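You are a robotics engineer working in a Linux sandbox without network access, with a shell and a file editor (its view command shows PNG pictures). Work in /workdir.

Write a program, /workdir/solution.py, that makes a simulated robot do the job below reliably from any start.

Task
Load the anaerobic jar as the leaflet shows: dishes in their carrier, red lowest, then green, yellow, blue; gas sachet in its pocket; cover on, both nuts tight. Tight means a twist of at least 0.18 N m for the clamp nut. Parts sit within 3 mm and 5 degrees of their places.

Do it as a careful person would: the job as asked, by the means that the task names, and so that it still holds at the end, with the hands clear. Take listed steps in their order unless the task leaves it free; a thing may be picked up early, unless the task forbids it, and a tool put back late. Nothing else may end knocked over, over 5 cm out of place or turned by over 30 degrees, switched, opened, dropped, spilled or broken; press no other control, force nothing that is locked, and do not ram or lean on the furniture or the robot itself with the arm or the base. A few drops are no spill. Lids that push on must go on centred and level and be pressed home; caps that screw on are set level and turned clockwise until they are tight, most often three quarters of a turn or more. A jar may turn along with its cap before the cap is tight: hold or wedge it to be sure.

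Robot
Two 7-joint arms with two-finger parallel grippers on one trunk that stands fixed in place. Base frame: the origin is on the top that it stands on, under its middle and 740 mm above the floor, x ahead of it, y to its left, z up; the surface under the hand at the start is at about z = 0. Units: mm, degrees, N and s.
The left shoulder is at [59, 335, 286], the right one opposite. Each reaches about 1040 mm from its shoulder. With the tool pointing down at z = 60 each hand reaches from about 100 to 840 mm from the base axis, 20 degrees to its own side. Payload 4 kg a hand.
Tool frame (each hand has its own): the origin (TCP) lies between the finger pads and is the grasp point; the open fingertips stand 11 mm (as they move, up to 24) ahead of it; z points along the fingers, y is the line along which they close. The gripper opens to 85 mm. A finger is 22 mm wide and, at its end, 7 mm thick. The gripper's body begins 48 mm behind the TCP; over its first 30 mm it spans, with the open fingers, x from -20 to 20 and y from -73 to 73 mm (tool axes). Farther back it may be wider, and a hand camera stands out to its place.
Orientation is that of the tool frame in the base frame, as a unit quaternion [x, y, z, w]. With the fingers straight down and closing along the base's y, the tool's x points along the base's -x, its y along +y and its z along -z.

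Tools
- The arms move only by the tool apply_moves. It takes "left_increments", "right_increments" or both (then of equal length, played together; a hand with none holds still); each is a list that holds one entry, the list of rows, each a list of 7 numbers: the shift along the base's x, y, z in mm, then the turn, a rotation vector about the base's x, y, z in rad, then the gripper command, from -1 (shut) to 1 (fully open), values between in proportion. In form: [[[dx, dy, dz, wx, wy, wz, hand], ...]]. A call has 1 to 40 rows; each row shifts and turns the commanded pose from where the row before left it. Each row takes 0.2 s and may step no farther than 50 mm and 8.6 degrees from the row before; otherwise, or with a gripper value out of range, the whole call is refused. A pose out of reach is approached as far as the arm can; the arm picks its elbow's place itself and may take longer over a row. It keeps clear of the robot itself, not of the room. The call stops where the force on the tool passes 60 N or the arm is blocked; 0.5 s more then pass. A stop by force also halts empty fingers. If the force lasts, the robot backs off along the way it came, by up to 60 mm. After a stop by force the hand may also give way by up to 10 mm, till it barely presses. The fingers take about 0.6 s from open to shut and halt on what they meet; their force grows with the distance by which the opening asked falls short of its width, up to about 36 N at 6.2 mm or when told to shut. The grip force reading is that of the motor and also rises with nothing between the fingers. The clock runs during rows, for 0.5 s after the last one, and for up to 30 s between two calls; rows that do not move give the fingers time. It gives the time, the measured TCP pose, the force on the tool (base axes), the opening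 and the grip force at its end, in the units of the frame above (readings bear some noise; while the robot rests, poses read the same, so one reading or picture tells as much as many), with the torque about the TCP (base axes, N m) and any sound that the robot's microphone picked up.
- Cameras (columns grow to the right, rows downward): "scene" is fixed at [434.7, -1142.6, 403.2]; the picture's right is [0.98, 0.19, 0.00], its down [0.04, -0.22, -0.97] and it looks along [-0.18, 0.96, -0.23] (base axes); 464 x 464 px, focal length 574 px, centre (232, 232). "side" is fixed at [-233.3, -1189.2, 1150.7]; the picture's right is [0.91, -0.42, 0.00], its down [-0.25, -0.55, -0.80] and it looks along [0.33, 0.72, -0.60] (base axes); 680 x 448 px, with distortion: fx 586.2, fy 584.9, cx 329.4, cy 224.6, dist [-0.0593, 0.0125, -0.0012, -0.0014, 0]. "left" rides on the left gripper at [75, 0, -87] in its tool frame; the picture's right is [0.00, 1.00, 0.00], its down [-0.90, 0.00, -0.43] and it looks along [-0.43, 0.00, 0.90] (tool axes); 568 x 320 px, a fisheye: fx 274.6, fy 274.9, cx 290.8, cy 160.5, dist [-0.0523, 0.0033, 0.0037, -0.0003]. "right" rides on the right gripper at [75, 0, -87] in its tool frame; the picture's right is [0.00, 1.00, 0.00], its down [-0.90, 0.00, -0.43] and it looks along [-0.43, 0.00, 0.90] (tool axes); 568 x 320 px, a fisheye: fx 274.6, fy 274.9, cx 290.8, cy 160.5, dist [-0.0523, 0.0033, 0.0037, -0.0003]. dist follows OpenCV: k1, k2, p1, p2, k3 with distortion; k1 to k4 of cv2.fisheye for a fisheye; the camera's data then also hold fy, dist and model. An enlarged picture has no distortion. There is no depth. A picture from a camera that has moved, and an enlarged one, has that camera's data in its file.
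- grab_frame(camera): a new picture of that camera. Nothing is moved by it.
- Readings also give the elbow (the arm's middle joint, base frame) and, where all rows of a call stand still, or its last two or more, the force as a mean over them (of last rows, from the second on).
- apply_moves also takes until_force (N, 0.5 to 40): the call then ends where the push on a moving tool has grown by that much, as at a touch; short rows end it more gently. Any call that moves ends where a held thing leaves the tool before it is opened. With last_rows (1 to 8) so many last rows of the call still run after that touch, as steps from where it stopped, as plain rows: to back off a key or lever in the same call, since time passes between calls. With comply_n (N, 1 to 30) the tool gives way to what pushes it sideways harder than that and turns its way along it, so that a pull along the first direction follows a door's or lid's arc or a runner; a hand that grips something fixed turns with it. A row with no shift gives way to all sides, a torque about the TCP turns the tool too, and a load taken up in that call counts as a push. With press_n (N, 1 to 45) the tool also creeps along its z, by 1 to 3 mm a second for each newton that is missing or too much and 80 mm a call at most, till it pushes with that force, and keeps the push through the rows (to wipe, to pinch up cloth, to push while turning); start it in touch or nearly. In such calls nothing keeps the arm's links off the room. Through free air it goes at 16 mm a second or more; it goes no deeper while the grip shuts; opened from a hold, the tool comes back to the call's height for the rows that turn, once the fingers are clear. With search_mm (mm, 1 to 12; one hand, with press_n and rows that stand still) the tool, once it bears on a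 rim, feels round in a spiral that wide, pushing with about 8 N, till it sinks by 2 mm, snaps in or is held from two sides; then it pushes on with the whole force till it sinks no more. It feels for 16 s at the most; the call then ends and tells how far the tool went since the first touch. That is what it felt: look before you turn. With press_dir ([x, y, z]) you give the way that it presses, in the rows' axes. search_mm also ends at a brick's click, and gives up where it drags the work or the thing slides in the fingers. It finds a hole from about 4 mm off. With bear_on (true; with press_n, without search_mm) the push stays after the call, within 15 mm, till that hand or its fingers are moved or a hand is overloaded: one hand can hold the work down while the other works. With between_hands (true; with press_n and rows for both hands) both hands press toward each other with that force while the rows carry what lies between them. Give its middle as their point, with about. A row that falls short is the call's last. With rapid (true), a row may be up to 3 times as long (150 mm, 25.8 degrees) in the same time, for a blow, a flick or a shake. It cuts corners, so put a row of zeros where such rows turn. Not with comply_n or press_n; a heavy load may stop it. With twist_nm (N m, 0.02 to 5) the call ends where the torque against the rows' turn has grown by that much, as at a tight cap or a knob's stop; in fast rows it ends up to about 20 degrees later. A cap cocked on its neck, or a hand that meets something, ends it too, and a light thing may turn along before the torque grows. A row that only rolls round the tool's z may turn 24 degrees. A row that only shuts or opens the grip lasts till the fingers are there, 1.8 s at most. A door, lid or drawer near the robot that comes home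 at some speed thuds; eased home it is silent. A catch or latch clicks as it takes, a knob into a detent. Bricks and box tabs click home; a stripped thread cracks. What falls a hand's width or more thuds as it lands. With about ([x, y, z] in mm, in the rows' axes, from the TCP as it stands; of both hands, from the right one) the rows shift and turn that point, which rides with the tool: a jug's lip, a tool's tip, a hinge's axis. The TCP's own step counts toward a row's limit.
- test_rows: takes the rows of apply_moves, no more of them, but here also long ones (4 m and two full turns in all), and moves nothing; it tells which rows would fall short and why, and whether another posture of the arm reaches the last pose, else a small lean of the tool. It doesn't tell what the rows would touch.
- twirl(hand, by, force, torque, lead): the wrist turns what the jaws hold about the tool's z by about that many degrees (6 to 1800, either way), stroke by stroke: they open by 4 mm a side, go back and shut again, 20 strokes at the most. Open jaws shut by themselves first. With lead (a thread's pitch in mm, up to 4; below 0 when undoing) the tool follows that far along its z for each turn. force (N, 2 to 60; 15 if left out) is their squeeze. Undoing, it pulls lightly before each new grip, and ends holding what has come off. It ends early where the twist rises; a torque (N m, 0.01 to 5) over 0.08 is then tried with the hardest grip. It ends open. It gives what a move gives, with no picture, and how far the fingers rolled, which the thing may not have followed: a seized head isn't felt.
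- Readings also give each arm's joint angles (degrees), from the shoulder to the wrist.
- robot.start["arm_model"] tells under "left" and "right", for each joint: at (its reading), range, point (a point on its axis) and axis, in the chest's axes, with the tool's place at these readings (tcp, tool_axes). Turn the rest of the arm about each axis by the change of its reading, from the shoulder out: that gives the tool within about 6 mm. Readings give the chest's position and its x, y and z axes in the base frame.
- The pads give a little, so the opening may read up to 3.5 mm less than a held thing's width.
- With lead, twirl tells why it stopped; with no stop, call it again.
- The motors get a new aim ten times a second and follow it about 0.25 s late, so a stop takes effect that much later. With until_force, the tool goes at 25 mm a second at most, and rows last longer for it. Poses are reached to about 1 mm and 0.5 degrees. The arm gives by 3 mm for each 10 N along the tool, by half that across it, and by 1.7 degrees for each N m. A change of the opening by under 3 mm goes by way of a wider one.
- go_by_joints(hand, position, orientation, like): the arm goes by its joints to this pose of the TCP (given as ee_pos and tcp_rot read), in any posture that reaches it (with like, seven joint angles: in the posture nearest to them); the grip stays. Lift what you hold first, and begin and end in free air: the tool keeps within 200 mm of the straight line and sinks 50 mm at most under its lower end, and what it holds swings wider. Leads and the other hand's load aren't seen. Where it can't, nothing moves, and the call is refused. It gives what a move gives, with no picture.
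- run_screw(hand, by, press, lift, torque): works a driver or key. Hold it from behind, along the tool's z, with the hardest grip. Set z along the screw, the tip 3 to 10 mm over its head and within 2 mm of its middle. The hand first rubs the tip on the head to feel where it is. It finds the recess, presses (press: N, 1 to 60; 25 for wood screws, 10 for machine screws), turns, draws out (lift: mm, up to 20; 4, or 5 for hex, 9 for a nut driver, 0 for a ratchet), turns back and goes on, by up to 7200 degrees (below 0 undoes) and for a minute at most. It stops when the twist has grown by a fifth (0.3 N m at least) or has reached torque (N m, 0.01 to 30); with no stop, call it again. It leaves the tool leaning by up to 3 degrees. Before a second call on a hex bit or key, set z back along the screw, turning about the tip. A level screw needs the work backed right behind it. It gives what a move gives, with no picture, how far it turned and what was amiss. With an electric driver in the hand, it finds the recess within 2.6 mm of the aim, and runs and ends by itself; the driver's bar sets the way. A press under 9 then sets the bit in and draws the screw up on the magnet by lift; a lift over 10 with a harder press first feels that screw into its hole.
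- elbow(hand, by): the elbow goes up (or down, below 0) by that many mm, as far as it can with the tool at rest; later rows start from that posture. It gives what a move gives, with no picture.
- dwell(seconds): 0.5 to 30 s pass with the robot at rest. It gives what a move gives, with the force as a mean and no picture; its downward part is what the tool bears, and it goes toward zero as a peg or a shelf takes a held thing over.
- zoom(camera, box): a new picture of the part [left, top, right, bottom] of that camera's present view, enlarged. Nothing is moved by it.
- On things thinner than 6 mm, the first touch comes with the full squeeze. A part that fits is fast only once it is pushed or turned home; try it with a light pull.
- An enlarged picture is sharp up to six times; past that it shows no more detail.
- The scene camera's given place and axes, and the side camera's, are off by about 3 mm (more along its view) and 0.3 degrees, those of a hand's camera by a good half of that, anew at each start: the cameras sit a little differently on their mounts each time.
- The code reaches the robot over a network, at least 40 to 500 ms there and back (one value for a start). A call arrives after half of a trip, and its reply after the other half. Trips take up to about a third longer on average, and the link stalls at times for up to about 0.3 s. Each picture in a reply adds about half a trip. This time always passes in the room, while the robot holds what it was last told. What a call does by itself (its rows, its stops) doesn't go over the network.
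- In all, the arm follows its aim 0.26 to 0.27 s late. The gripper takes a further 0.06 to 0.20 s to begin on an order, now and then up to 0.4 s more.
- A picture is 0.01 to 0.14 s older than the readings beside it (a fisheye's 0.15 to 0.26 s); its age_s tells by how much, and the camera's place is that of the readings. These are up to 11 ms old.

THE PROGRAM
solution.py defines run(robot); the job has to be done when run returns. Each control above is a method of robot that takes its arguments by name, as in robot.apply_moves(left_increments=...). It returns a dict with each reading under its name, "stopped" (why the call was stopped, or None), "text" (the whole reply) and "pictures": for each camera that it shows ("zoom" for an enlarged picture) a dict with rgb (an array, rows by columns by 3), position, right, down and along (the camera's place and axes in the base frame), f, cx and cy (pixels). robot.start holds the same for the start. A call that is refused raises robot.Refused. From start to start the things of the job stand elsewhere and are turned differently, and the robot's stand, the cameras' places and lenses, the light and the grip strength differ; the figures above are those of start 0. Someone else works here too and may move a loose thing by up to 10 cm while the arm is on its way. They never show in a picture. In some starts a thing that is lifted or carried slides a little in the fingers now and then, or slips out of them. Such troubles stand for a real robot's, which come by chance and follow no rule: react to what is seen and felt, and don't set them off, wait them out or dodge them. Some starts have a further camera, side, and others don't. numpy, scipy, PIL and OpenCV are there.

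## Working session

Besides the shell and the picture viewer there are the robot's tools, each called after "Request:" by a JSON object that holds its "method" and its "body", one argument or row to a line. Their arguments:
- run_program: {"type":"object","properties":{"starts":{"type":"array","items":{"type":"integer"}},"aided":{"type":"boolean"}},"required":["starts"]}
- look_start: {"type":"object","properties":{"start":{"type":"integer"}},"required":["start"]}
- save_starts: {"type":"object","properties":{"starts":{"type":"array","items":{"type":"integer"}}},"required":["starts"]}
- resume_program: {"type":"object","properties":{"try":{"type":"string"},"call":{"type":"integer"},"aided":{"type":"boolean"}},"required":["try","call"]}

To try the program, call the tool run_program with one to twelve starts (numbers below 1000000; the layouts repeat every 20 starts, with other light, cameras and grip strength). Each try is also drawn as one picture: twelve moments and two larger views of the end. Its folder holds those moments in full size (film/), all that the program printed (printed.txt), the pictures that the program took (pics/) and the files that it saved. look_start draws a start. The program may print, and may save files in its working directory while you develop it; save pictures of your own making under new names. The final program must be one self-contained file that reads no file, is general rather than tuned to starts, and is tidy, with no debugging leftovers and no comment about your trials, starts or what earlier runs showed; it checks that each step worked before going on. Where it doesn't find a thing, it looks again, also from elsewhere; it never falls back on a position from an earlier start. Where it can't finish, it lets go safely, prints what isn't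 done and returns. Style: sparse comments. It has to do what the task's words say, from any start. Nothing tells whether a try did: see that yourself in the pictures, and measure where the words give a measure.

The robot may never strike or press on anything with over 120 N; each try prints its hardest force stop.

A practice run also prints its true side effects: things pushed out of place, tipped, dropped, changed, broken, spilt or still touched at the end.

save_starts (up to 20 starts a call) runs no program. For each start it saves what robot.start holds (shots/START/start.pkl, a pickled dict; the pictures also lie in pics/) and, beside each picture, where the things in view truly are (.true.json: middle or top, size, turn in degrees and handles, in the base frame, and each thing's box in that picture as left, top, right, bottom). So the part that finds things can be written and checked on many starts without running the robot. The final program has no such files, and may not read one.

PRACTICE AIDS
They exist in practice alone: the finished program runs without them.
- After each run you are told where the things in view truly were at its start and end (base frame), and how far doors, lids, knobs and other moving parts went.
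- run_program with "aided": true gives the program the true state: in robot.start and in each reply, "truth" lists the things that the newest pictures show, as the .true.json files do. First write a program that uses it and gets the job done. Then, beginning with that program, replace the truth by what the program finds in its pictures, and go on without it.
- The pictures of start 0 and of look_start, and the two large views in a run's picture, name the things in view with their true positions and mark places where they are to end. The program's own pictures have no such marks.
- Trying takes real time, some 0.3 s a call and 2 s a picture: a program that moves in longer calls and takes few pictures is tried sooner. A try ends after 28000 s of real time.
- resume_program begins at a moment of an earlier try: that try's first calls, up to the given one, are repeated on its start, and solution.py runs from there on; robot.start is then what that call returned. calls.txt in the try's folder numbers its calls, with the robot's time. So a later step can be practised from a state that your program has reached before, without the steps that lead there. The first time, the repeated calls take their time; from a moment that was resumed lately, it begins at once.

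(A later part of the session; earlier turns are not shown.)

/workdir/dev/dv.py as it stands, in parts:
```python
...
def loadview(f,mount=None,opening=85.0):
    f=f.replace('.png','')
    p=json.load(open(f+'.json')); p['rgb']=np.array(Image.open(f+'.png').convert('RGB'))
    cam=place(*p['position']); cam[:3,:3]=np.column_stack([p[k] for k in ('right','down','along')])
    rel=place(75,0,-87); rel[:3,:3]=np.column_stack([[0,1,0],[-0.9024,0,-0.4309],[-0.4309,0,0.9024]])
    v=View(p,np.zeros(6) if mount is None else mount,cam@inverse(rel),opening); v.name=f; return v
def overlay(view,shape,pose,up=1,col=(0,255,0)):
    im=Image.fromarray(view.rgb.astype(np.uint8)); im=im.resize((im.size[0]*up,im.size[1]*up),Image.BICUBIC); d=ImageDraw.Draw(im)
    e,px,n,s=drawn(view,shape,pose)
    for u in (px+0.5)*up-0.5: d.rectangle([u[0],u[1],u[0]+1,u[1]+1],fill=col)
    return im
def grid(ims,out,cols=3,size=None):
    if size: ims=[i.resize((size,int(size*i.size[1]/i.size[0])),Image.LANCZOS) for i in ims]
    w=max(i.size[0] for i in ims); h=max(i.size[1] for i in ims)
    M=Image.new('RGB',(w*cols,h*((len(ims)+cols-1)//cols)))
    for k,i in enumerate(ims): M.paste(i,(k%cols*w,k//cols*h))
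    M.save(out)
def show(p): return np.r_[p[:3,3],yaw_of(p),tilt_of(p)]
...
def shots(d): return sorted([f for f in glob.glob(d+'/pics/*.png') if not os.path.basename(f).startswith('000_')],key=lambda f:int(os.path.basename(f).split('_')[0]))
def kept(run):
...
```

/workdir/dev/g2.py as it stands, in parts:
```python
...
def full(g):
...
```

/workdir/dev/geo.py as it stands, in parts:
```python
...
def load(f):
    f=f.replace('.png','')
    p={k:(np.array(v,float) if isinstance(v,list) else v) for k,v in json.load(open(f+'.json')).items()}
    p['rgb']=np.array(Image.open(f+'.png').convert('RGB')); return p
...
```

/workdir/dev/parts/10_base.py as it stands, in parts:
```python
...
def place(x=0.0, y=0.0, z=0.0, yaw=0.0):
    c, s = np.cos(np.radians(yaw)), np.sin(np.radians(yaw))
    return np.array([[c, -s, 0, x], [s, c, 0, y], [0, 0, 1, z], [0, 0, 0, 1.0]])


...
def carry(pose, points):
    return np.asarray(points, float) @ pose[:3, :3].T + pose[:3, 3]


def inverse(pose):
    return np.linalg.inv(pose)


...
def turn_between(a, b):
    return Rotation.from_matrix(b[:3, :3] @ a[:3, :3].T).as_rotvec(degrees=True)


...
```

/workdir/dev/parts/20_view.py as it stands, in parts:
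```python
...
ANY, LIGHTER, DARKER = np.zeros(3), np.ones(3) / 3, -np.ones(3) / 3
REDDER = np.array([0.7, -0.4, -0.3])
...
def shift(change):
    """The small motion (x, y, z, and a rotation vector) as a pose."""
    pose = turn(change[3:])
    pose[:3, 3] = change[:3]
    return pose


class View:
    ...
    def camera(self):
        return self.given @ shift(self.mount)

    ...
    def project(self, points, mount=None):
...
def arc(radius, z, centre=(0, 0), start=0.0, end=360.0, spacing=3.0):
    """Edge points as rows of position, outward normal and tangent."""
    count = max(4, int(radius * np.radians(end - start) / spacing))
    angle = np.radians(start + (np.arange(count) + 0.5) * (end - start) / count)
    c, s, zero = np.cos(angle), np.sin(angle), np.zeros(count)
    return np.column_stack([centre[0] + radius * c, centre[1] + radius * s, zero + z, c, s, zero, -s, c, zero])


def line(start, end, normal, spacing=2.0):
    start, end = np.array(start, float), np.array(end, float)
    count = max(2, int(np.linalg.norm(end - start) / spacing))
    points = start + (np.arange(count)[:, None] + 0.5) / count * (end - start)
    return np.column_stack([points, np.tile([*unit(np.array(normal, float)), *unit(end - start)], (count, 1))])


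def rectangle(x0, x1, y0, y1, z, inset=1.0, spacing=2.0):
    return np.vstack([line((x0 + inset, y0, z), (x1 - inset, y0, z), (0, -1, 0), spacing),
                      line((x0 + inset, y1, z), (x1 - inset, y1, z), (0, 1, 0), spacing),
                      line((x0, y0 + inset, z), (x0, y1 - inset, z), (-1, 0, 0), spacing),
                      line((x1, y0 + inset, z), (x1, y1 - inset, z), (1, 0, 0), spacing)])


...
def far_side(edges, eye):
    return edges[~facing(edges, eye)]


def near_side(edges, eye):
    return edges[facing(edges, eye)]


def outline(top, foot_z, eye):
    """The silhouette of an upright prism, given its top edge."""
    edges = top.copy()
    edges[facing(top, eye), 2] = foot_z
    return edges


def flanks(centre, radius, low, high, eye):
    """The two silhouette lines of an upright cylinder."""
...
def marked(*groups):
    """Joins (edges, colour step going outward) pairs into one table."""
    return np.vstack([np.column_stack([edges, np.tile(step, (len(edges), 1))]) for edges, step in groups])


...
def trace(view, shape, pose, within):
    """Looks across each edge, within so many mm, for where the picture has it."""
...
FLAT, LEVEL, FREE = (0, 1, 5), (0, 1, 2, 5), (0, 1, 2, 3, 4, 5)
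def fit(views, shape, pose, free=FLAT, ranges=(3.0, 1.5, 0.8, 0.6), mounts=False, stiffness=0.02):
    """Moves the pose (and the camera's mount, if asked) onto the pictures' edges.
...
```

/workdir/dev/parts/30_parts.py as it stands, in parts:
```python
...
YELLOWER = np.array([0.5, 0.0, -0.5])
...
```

View /workdir/pics/m.png

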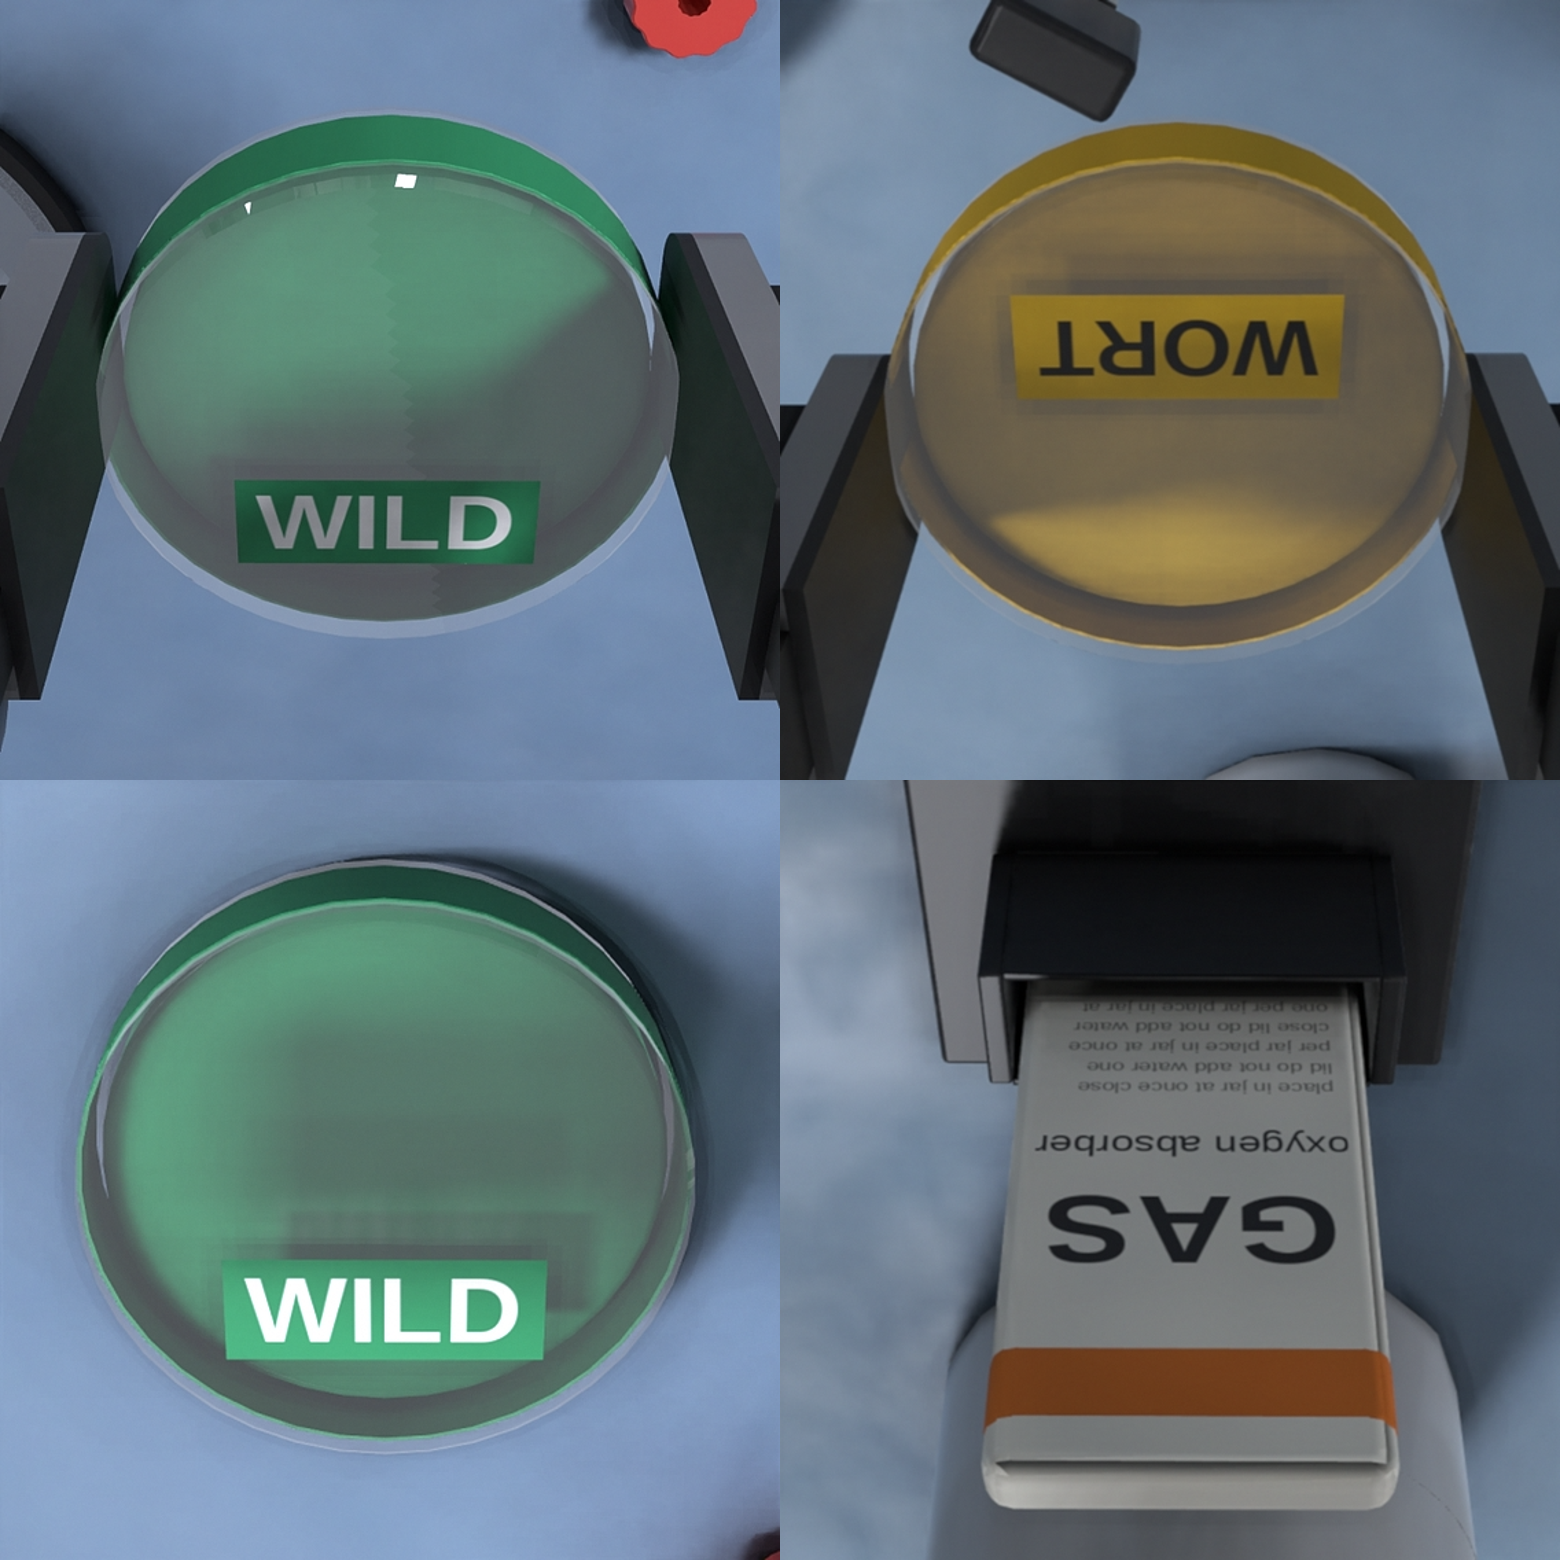

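```bash
cd /workdir/dev; cat >> dv.py <<'EOF'
def multifit(items,make,g0,ranges=(2,1.2,0.8,0.6,0.5)):
    # items: dicts with views, pose, free, tag ; make(g,tag)->shape
    keys=list(g0); g=dict(g0)
    for w in ranges:
        rows=[]; off=len(keys); cols=[]
        for it in items:
            cols.append(off); off+=len(it['free'])
        Js,rs,ws=[],[],[]
        for it,c0 in zip(items,cols):
            for v in it['views']:
                pose=it['pose']; eye=carry(inverse(pose),v.camera[:3,3]); E=make(g,it.get('tag'))(eye)
                pts,found,n,st=trace(v,lambda e:E,pose,w)
                idx=cKDTree(E[:,:3]).query(pts)[1]
                f=lambda P,X:np.sum((v.project(carry(P,X))-found)*n,1)
                r=f(pose,pts); J=np.zeros((len(r),off))
                for i,k in enumerate(keys):
                    for eps in (1e-4,-1e-4):
                        E2=make({**g,k:g[k]+eps},it.get('tag'))(eye)
                        if len(E2)==len(E): break
                    J[:,i]=(f(pose,E2[idx,:3])-r)/eps
                for i,a in enumerate(it['free']):
                    c=np.zeros(6); c[a]=0.01; J[:,c0+i]=(f(pose@shift(c),pts)-r)/0.01
                Js.append(J); rs.append(r); ws.append(st)
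        J,r,st=np.vstack(Js),np.concatenate(rs),np.concatenate(ws); x=np.zeros(off); prior=np.full(off,0.15)
        for wd in w*np.array([1,.7,.5,.3,.25,.25,.25]):
            m=r+J@x; Wt=J.T*(st/(1+(m/wd)**2)**2)
            x=x-np.linalg.solve(Wt@J+np.diag(prior**2),Wt@m+prior**2*x)
        for i,k in enumerate(keys): g[k]+=x[i]
        for it,c0 in zip(items,cols):
            c=np.zeros(6); c[list(it['free'])]=x[c0:c0+len(it['free'])]; it['pose']=it['pose']@shift(c)
    m=r+J@x
    print('mad',np.median(np.abs(m[st>.5])).round(3),'share',np.mean(st*(np.abs(m)<.45)).round(2),{k:round(float(v),2) for k,v in g.items()})
    return g
EOF
cat > g4.py <<'EOF'
from dv import *
K={(k['index'],k['name']):k for k in kept(10)}
mR,mL=pickle.load(open('m0.pkl','rb'))
V=lambda r,m,*ks:[loadview(f'../runs/{r}_start0/pics/{k:03d}_zoom',m) for k in ks]
TINT=dict(red=np.array([.7,-.35,-.35]),green=np.array([-.6,.7,-.1]),yellow=np.array([.4,.3,-.7]),blue=np.array([-.65,-.05,.7]))
def dish(g,tag):
    t=TINT[tag]
    def s(e):
        top=arc(g['r'],g['zt'],spacing=2.5); 
        return marked((far_side(top,e),-t),(near_side(arc(g['r'],g['zb'],spacing=2.5),e),-t),(near_side(arc(g['rn'],g['zt'],spacing=2.5),e),ANY),(rectangle(-g['lx'],g['lx'],g['y0'],g['y1'],g['lz'],1,1.3),-t))
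    return s
items=[]
for c,ids,p in (('red',(8,9),place(374,326,0,-109.5)),('green',(13,14),place(264.3,163.5,0,-3)),('yellow',(18,19),place(25.3,174.5,0,38.2)),('blue',(23,24),place(211,-234,0,-65.5))):
    items.append(dict(views=[K[i,c+' dish']['view'] for i in ids],pose=p,free=FLAT,tag=c))
items.append(dict(views=V('008',mR,51,54),pose=place(129.5,10.3,0,-147),free=FLAT,tag='blue'))
g=multifit(items,dish,dict(r=28.5,rn=28,zt=12.5,zb=2.5,lx=15,y0=-16.5,y1=-5.5,lz=15))
held=[dict(views=[K[i,c+' dish']['view']],pose=K[i,c+' dish']['prior'],free=(0,1,5),tag=c) for i,c in((11,'red'),(16,'green'),(21,'yellow'),(26,'blue'))]
g=multifit(items+held,dish,g,(3,2,1,.7,.5))
ims=[]
for it in items+held:
    for v in it['views']:
        p,s=fit([v],dish(g,it['tag']),it['pose'],FREE if it in [] else LEVEL); print(it['tag'],show(inverse(it['pose'])@p),round(s,2),show(it['pose']))
        ims.append(overlay(v,dish(g,it['tag']),it['pose']))
def sachet(g,tag):
    def s(eye):
        r=g['r']; hx,hy=g['hx'],g['hy']; front=np.sign(eye[1])
        zs=[(g['b1'],1),(g['b0'],-1)]+([(g['c1'],1),(g['c0'],-1)] if tag else [])
        bands=[(line((-16,hy*front,z),(16,hy*front,z),(0,0,w)),-YELLOWER) for z,w in zs if abs(eye[1])>15]
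        sides=[]
        for sx in(1,-1):
            for sy in(1,-1):
                F=flanks(np.array([sx*(hx-r),sy*(hy-r)]),r,4 if tag else 30,90,eye); sides.append(F[(F[:,3]*sx>=0)&(F[:,4]*sy>=0)])
        return marked((far_side(rectangle(-g['tx'],g['tx'],-g['ty'],g['ty'],95,2,1),eye),ANY),(np.vstack(sides),ANY),*bands)
    return s
S=[dict(views=[K[34,'sachet']['view'],K[35,'sachet']['view']],pose=place(167.5,-338,5,-95.2),free=FLAT,tag=0),dict(views=V('008',mR,43,47)+V('004',mR,19),pose=place(197,-218,5,-112),free=FLAT,tag=0),
 dict(views=[K[37,'sachet']['view']],pose=K[37,'sachet']['prior'],free=(0,1,5),tag=1)]
gs=multifit(S,sachet,dict(r=2,hx=20,hy=4,b1=89,b0=81,c1=14,c0=6,tx=19.5,ty=3.3),(3,2,1.2,.8,.6,.5))
ims=ims[1::3]
for it in S:
    for v in it['views']:
        p,s=fit([v],sachet(gs,it['tag']),it['pose'],LEVEL); print(show(inverse(it['pose'])@p),round(s,2),show(it['pose']))
        ims.append(overlay(v,sachet(gs,it['tag']),it['pose']))
grid(ims,'../pics/m.png',4,400)
EOF
python3 g4.py
```

```text
mad 0.062 share 0.89 {'r': 28.45, 'rn': 28.37, 'zt': 12.05, 'zb': 3.2, 'lx': 15.03, 'y0': -16.51, 'y1': -5.5, 'lz': 15.41}
mad 0.05 share 0.9 {'r': 28.46, 'rn': 28.37, 'zt': 12.05, 'zb': 3.24, 'lx': 15.03, 'y0': -16.53, 'y1': -5.53, 'lz': 15.44}
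red [-0.04 -0.11 -0.46  0.09  0.  ] 1.0 [ 374.14  326.07    0.   -109.5     0.  ]
red [-0.15 -0.1  -0.41  0.01  0.  ] 1.0 [ 374.14  326.07    0.   -109.5     0.  ]
green [ 0.09  0.12 -0.35 -0.03  0.  ] 1.0 [264.33 163.47   0.    -3.3    0.  ]
green [-0.07  0.06  0.15  0.04  0.  ] 1.0 [264.33 163.47   0.    -3.3    0.  ]
yellow [-0.28 -0.26 -0.58 -0.04  0.  ] 1.0 [ 24.75 174.84   0.    38.26   0.  ]
yellow [ 0.02  0.13 -0.33  0.05  0.  ] 1.0 [ 24.75 174.84   0.    38.26   0.  ]
blue [0.22 0.73 0.02 0.09 0.  ] 1.0 [ 211.3  -234.35    0.    -66.25    0.  ]
blue [-0.02  0.12  0.24 -0.04  0.  ] 1.0 [ 211.3  -234.35    0.    -66.25    0.  ]
blue [-0.03  0.01  0.18 -0.    0.  ] 0.98 [ 129.6    10.05    0.   -147.18    0.  ]
blue [-0.4   0.4   0.05 -0.07  0.  ] 1.0 [ 129.6    10.05    0.   -147.18    0.  ]
red [ 0.   -0.   -0.    0.01  0.  ] 1.0 [184.08  12.26 149.49 130.28   0.23]
green [ 0.04  0.24  0.29 -0.08  0.  ] 0.87 [183.84  13.15 149.75 129.07   0.41]
yellow [ 0.    0.02 -0.04 -0.01  0.  ] 1.0 [120.83 -70.35 149.91 159.36   0.16]
blue [ 0.01  0.05  0.07 -0.02  0.  ] 0.86 [183.93  13.17 149.4  128.73   0.25]
mad 0.059 share 0.95 {'r': 3.32, 'hx': 19.89, 'hy': 3.64, 'b1': 89.45, 'b0': 80.88, 'c1': 17.05, 'c0': 8.54, 'tx': 19.48, 'ty': 4.04}
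[-0.07  0.26 -0.4   0.14  0.  ] 0.83 [ 168.77 -338.36    5.    -95.19    0.  ]
[ 0.07 -0.47 -0.48 -0.06  0.  ] 0.98 [ 168.77 -338.36    5.    -95.19    0.  ]
[-0.07  0.14 -1.34  1.42  0.  ] 0.86 [ 197.24 -218.07    5.   -112.21    0.  ]
[ 0.33 -0.37 -3.48 -1.59  0.  ] 0.95 [ 197.24 -218.07    5.   -112.21    0.  ]
[-0.11  0.01  0.55  0.    0.  ] 1.0 [ 197.24 -218.07    5.   -112.21    0.  ]
[ 0.02 -0.04 -0.03 -0.02  0.  ] 1.0 [ 352.71  -60.72  152.93 -172.06    0.43]
```

View /workdir/pics/m.png

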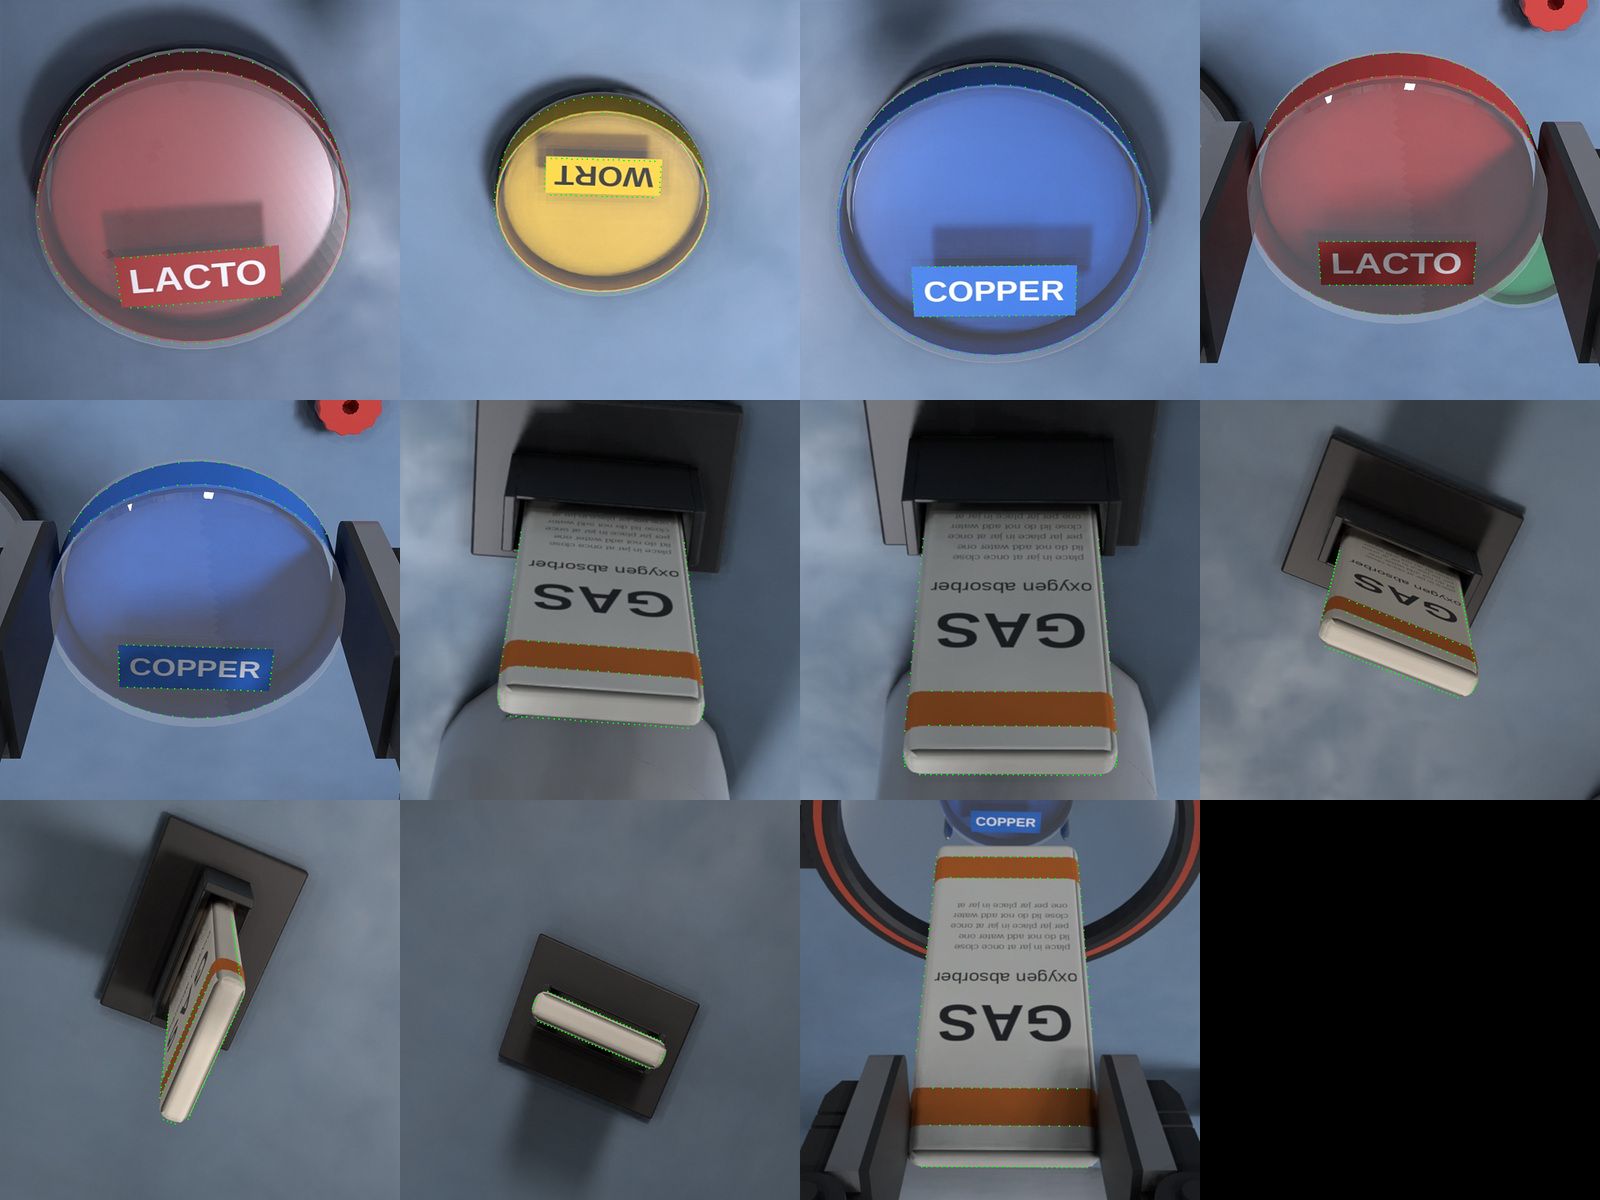

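```bash
cd /workdir/dev; cat > g5.py <<'EOF'
from dv import *
K={(k['index'],k['name']):k for k in kept(10)}
mR,mL=pickle.load(open('m0.pkl','rb'))
V=lambda r,m,*ks:[loadview(f'../runs/{r}_start0/pics/{k:03d}_zoom',m) for k in ks]
def carrier(g,tag):
    def s(e):
        rods=np.vstack([flanks(np.array([sx*g['rx'],g['ry']]),g['rr'],10,62,e) for sx in (1,-1)])
        R=rectangle(-g['bx'],g['bx'],g['b0'],g['b1'],g['bt'],2,1)
        return marked((far_side(arc(g['r'],g['z'],start=110,end=430),e),ANY),(near_side(arc(g['r'],g['zn'],start=110,end=430),e),ANY),(rods,ANY),(outline(R,g['bz'],e),LIGHTER))
    return s
items=[dict(views=V('008',mL,82,85,89)+V('004',mL,22,25),pose=place(330.7,258.6,0,-156.3),free=FLAT),dict(views=[K[7,'carrier']['view'],K[10,'carrier']['view']],pose=place(138.3,-25,0,129.9),free=FLAT)]
g=multifit(items,carrier,dict(r=34,z=3,zn=3,rx=26,ry=-17.8,rr=1.8,bx=10.5,b0=29.7,b1=40.4,bt=99.4,bz=80.6))
for it in items:
    for v in it['views']:
        p,s=fit([v],carrier(g,0),it['pose'],LEVEL); print(show(inverse(it['pose'])@p),round(s,2),show(it['pose']))
def nut(g,tag):
    def s(e):
        a=np.radians(np.arange(25)*15); r=np.where(np.arange(25)%2,g['r0'],g['r1']); P=np.c_[r*np.cos(a),r*np.sin(a),np.full(25,g['z'])]
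        L=np.vstack([line(p,q,(q[1]-p[1],p[0]-q[0],0),1.2) for p,q in zip(P,P[1:])])
        return marked((far_side(L,e),-REDDER),(arc(g['h'],g['hz'],spacing=.7),LIGHTER))
    return s
it=[dict(views=V('008',mL,93,96),pose=place(139.5,117.2,0,98),free=FLAT)]
gn=multifit(it,nut,dict(r0=12,r1=13,z=17,h=3.3,hz=17),(1,.8,.6,.5)); print(show(it[0]['pose']))
def sachet(g,tag):
    def s(eye):
        r=3.3; hx,hy=19.9,3.7; front=np.sign(eye[1])
        zs=[(89.4,1),(80.9,-1),(g['c1'],1),(g['c0'],-1)]
        bands=[(line((-16,hy*front,z),(16,hy*front,z),(0,0,w)),-YELLOWER) for z,w in zs if abs(eye[1])>15]
        sides=[]
        for sx in(1,-1):
            for sy in(1,-1):
                F=flanks(np.array([sx*(hx-r),sy*(hy-r)]),r,4,90,eye); sides.append(F[(F[:,3]*sx>=0)&(F[:,4]*sy>=0)])
        return marked((far_side(rectangle(-19.5,19.5,-4,4,95,2,1),eye),ANY),(np.vstack(sides),ANY),*bands)
    return s
S=[dict(views=[K[37,'sachet']['view']],pose=K[37,'sachet']['prior'],free=FREE,tag=1)]
gs=multifit(S,sachet,dict(c1=17,c0=8.5),(3,2,1.2,.8,.6,.5)); c=inverse(K[37,'sachet']['prior'])@S[0]['pose']; print(c[:3,3],turn_between(np.eye(4),c))
ims=[overlay(v,nut(gn,0),it[0]['pose'],2).crop((330,330,830,830)) for v in it[0]['views']]
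ims+=[Image.open(shots('../runs/010_start3')[i-1]).convert('RGB').resize((500,500)) for i in (43,)]
grid(ims,'../pics/m.png',3)
EOF
python3 g5.py
```

```text
mad 0.112 share 0.83 {'r': 33.88, 'z': 2.79, 'zn': 2.23, 'rx': 26.04, 'ry': -17.98, 'rr': 1.96, 'bx': 10.6, 'b0': 29.68, 'b1': 40.65, 'bt': 98.85, 'bz': 79.19}
[ 0.27 -0.27 -0.98 -0.24  0.  ] 0.95 [ 330.8   258.46    0.   -156.36    0.  ]
[ 0.01 -0.59 -0.61  0.36  0.  ] 0.86 [ 330.8   258.46    0.   -156.36    0.  ]
[-0.23  0.14 -0.14  0.44  0.  ] 0.91 [ 330.8   258.46    0.   -156.36    0.  ]
[ 0.56  0.21 -0.82 -0.15  0.  ] 0.86 [ 330.8   258.46    0.   -156.36    0.  ]
[-0.14  0.12 -0.35  0.05  0.  ] 0.94 [ 330.8   258.46    0.   -156.36    0.  ]
[ 0.23 -0.01 -1.1  -0.08  0.  ] 0.94 [138.34 -25.     0.   129.81   0.  ]
[-0.04  0.2  -1.62 -0.03  0.  ] 0.82 [138.34 -25.     0.   129.81   0.  ]
mad 0.035 share 1.0 {'r0': 12.5, 'r1': 13.61, 'z': 17.45, 'h': 3.37, 'hz': 17.99}
[139.7  116.98   0.    98.07   0.  ]
mad 0.036 share 1.0 {'c1': 16.17, 'c0': 7.49}
[ 0.53 -0.92 -0.08] [-0.59 -0.18  0.07]
```

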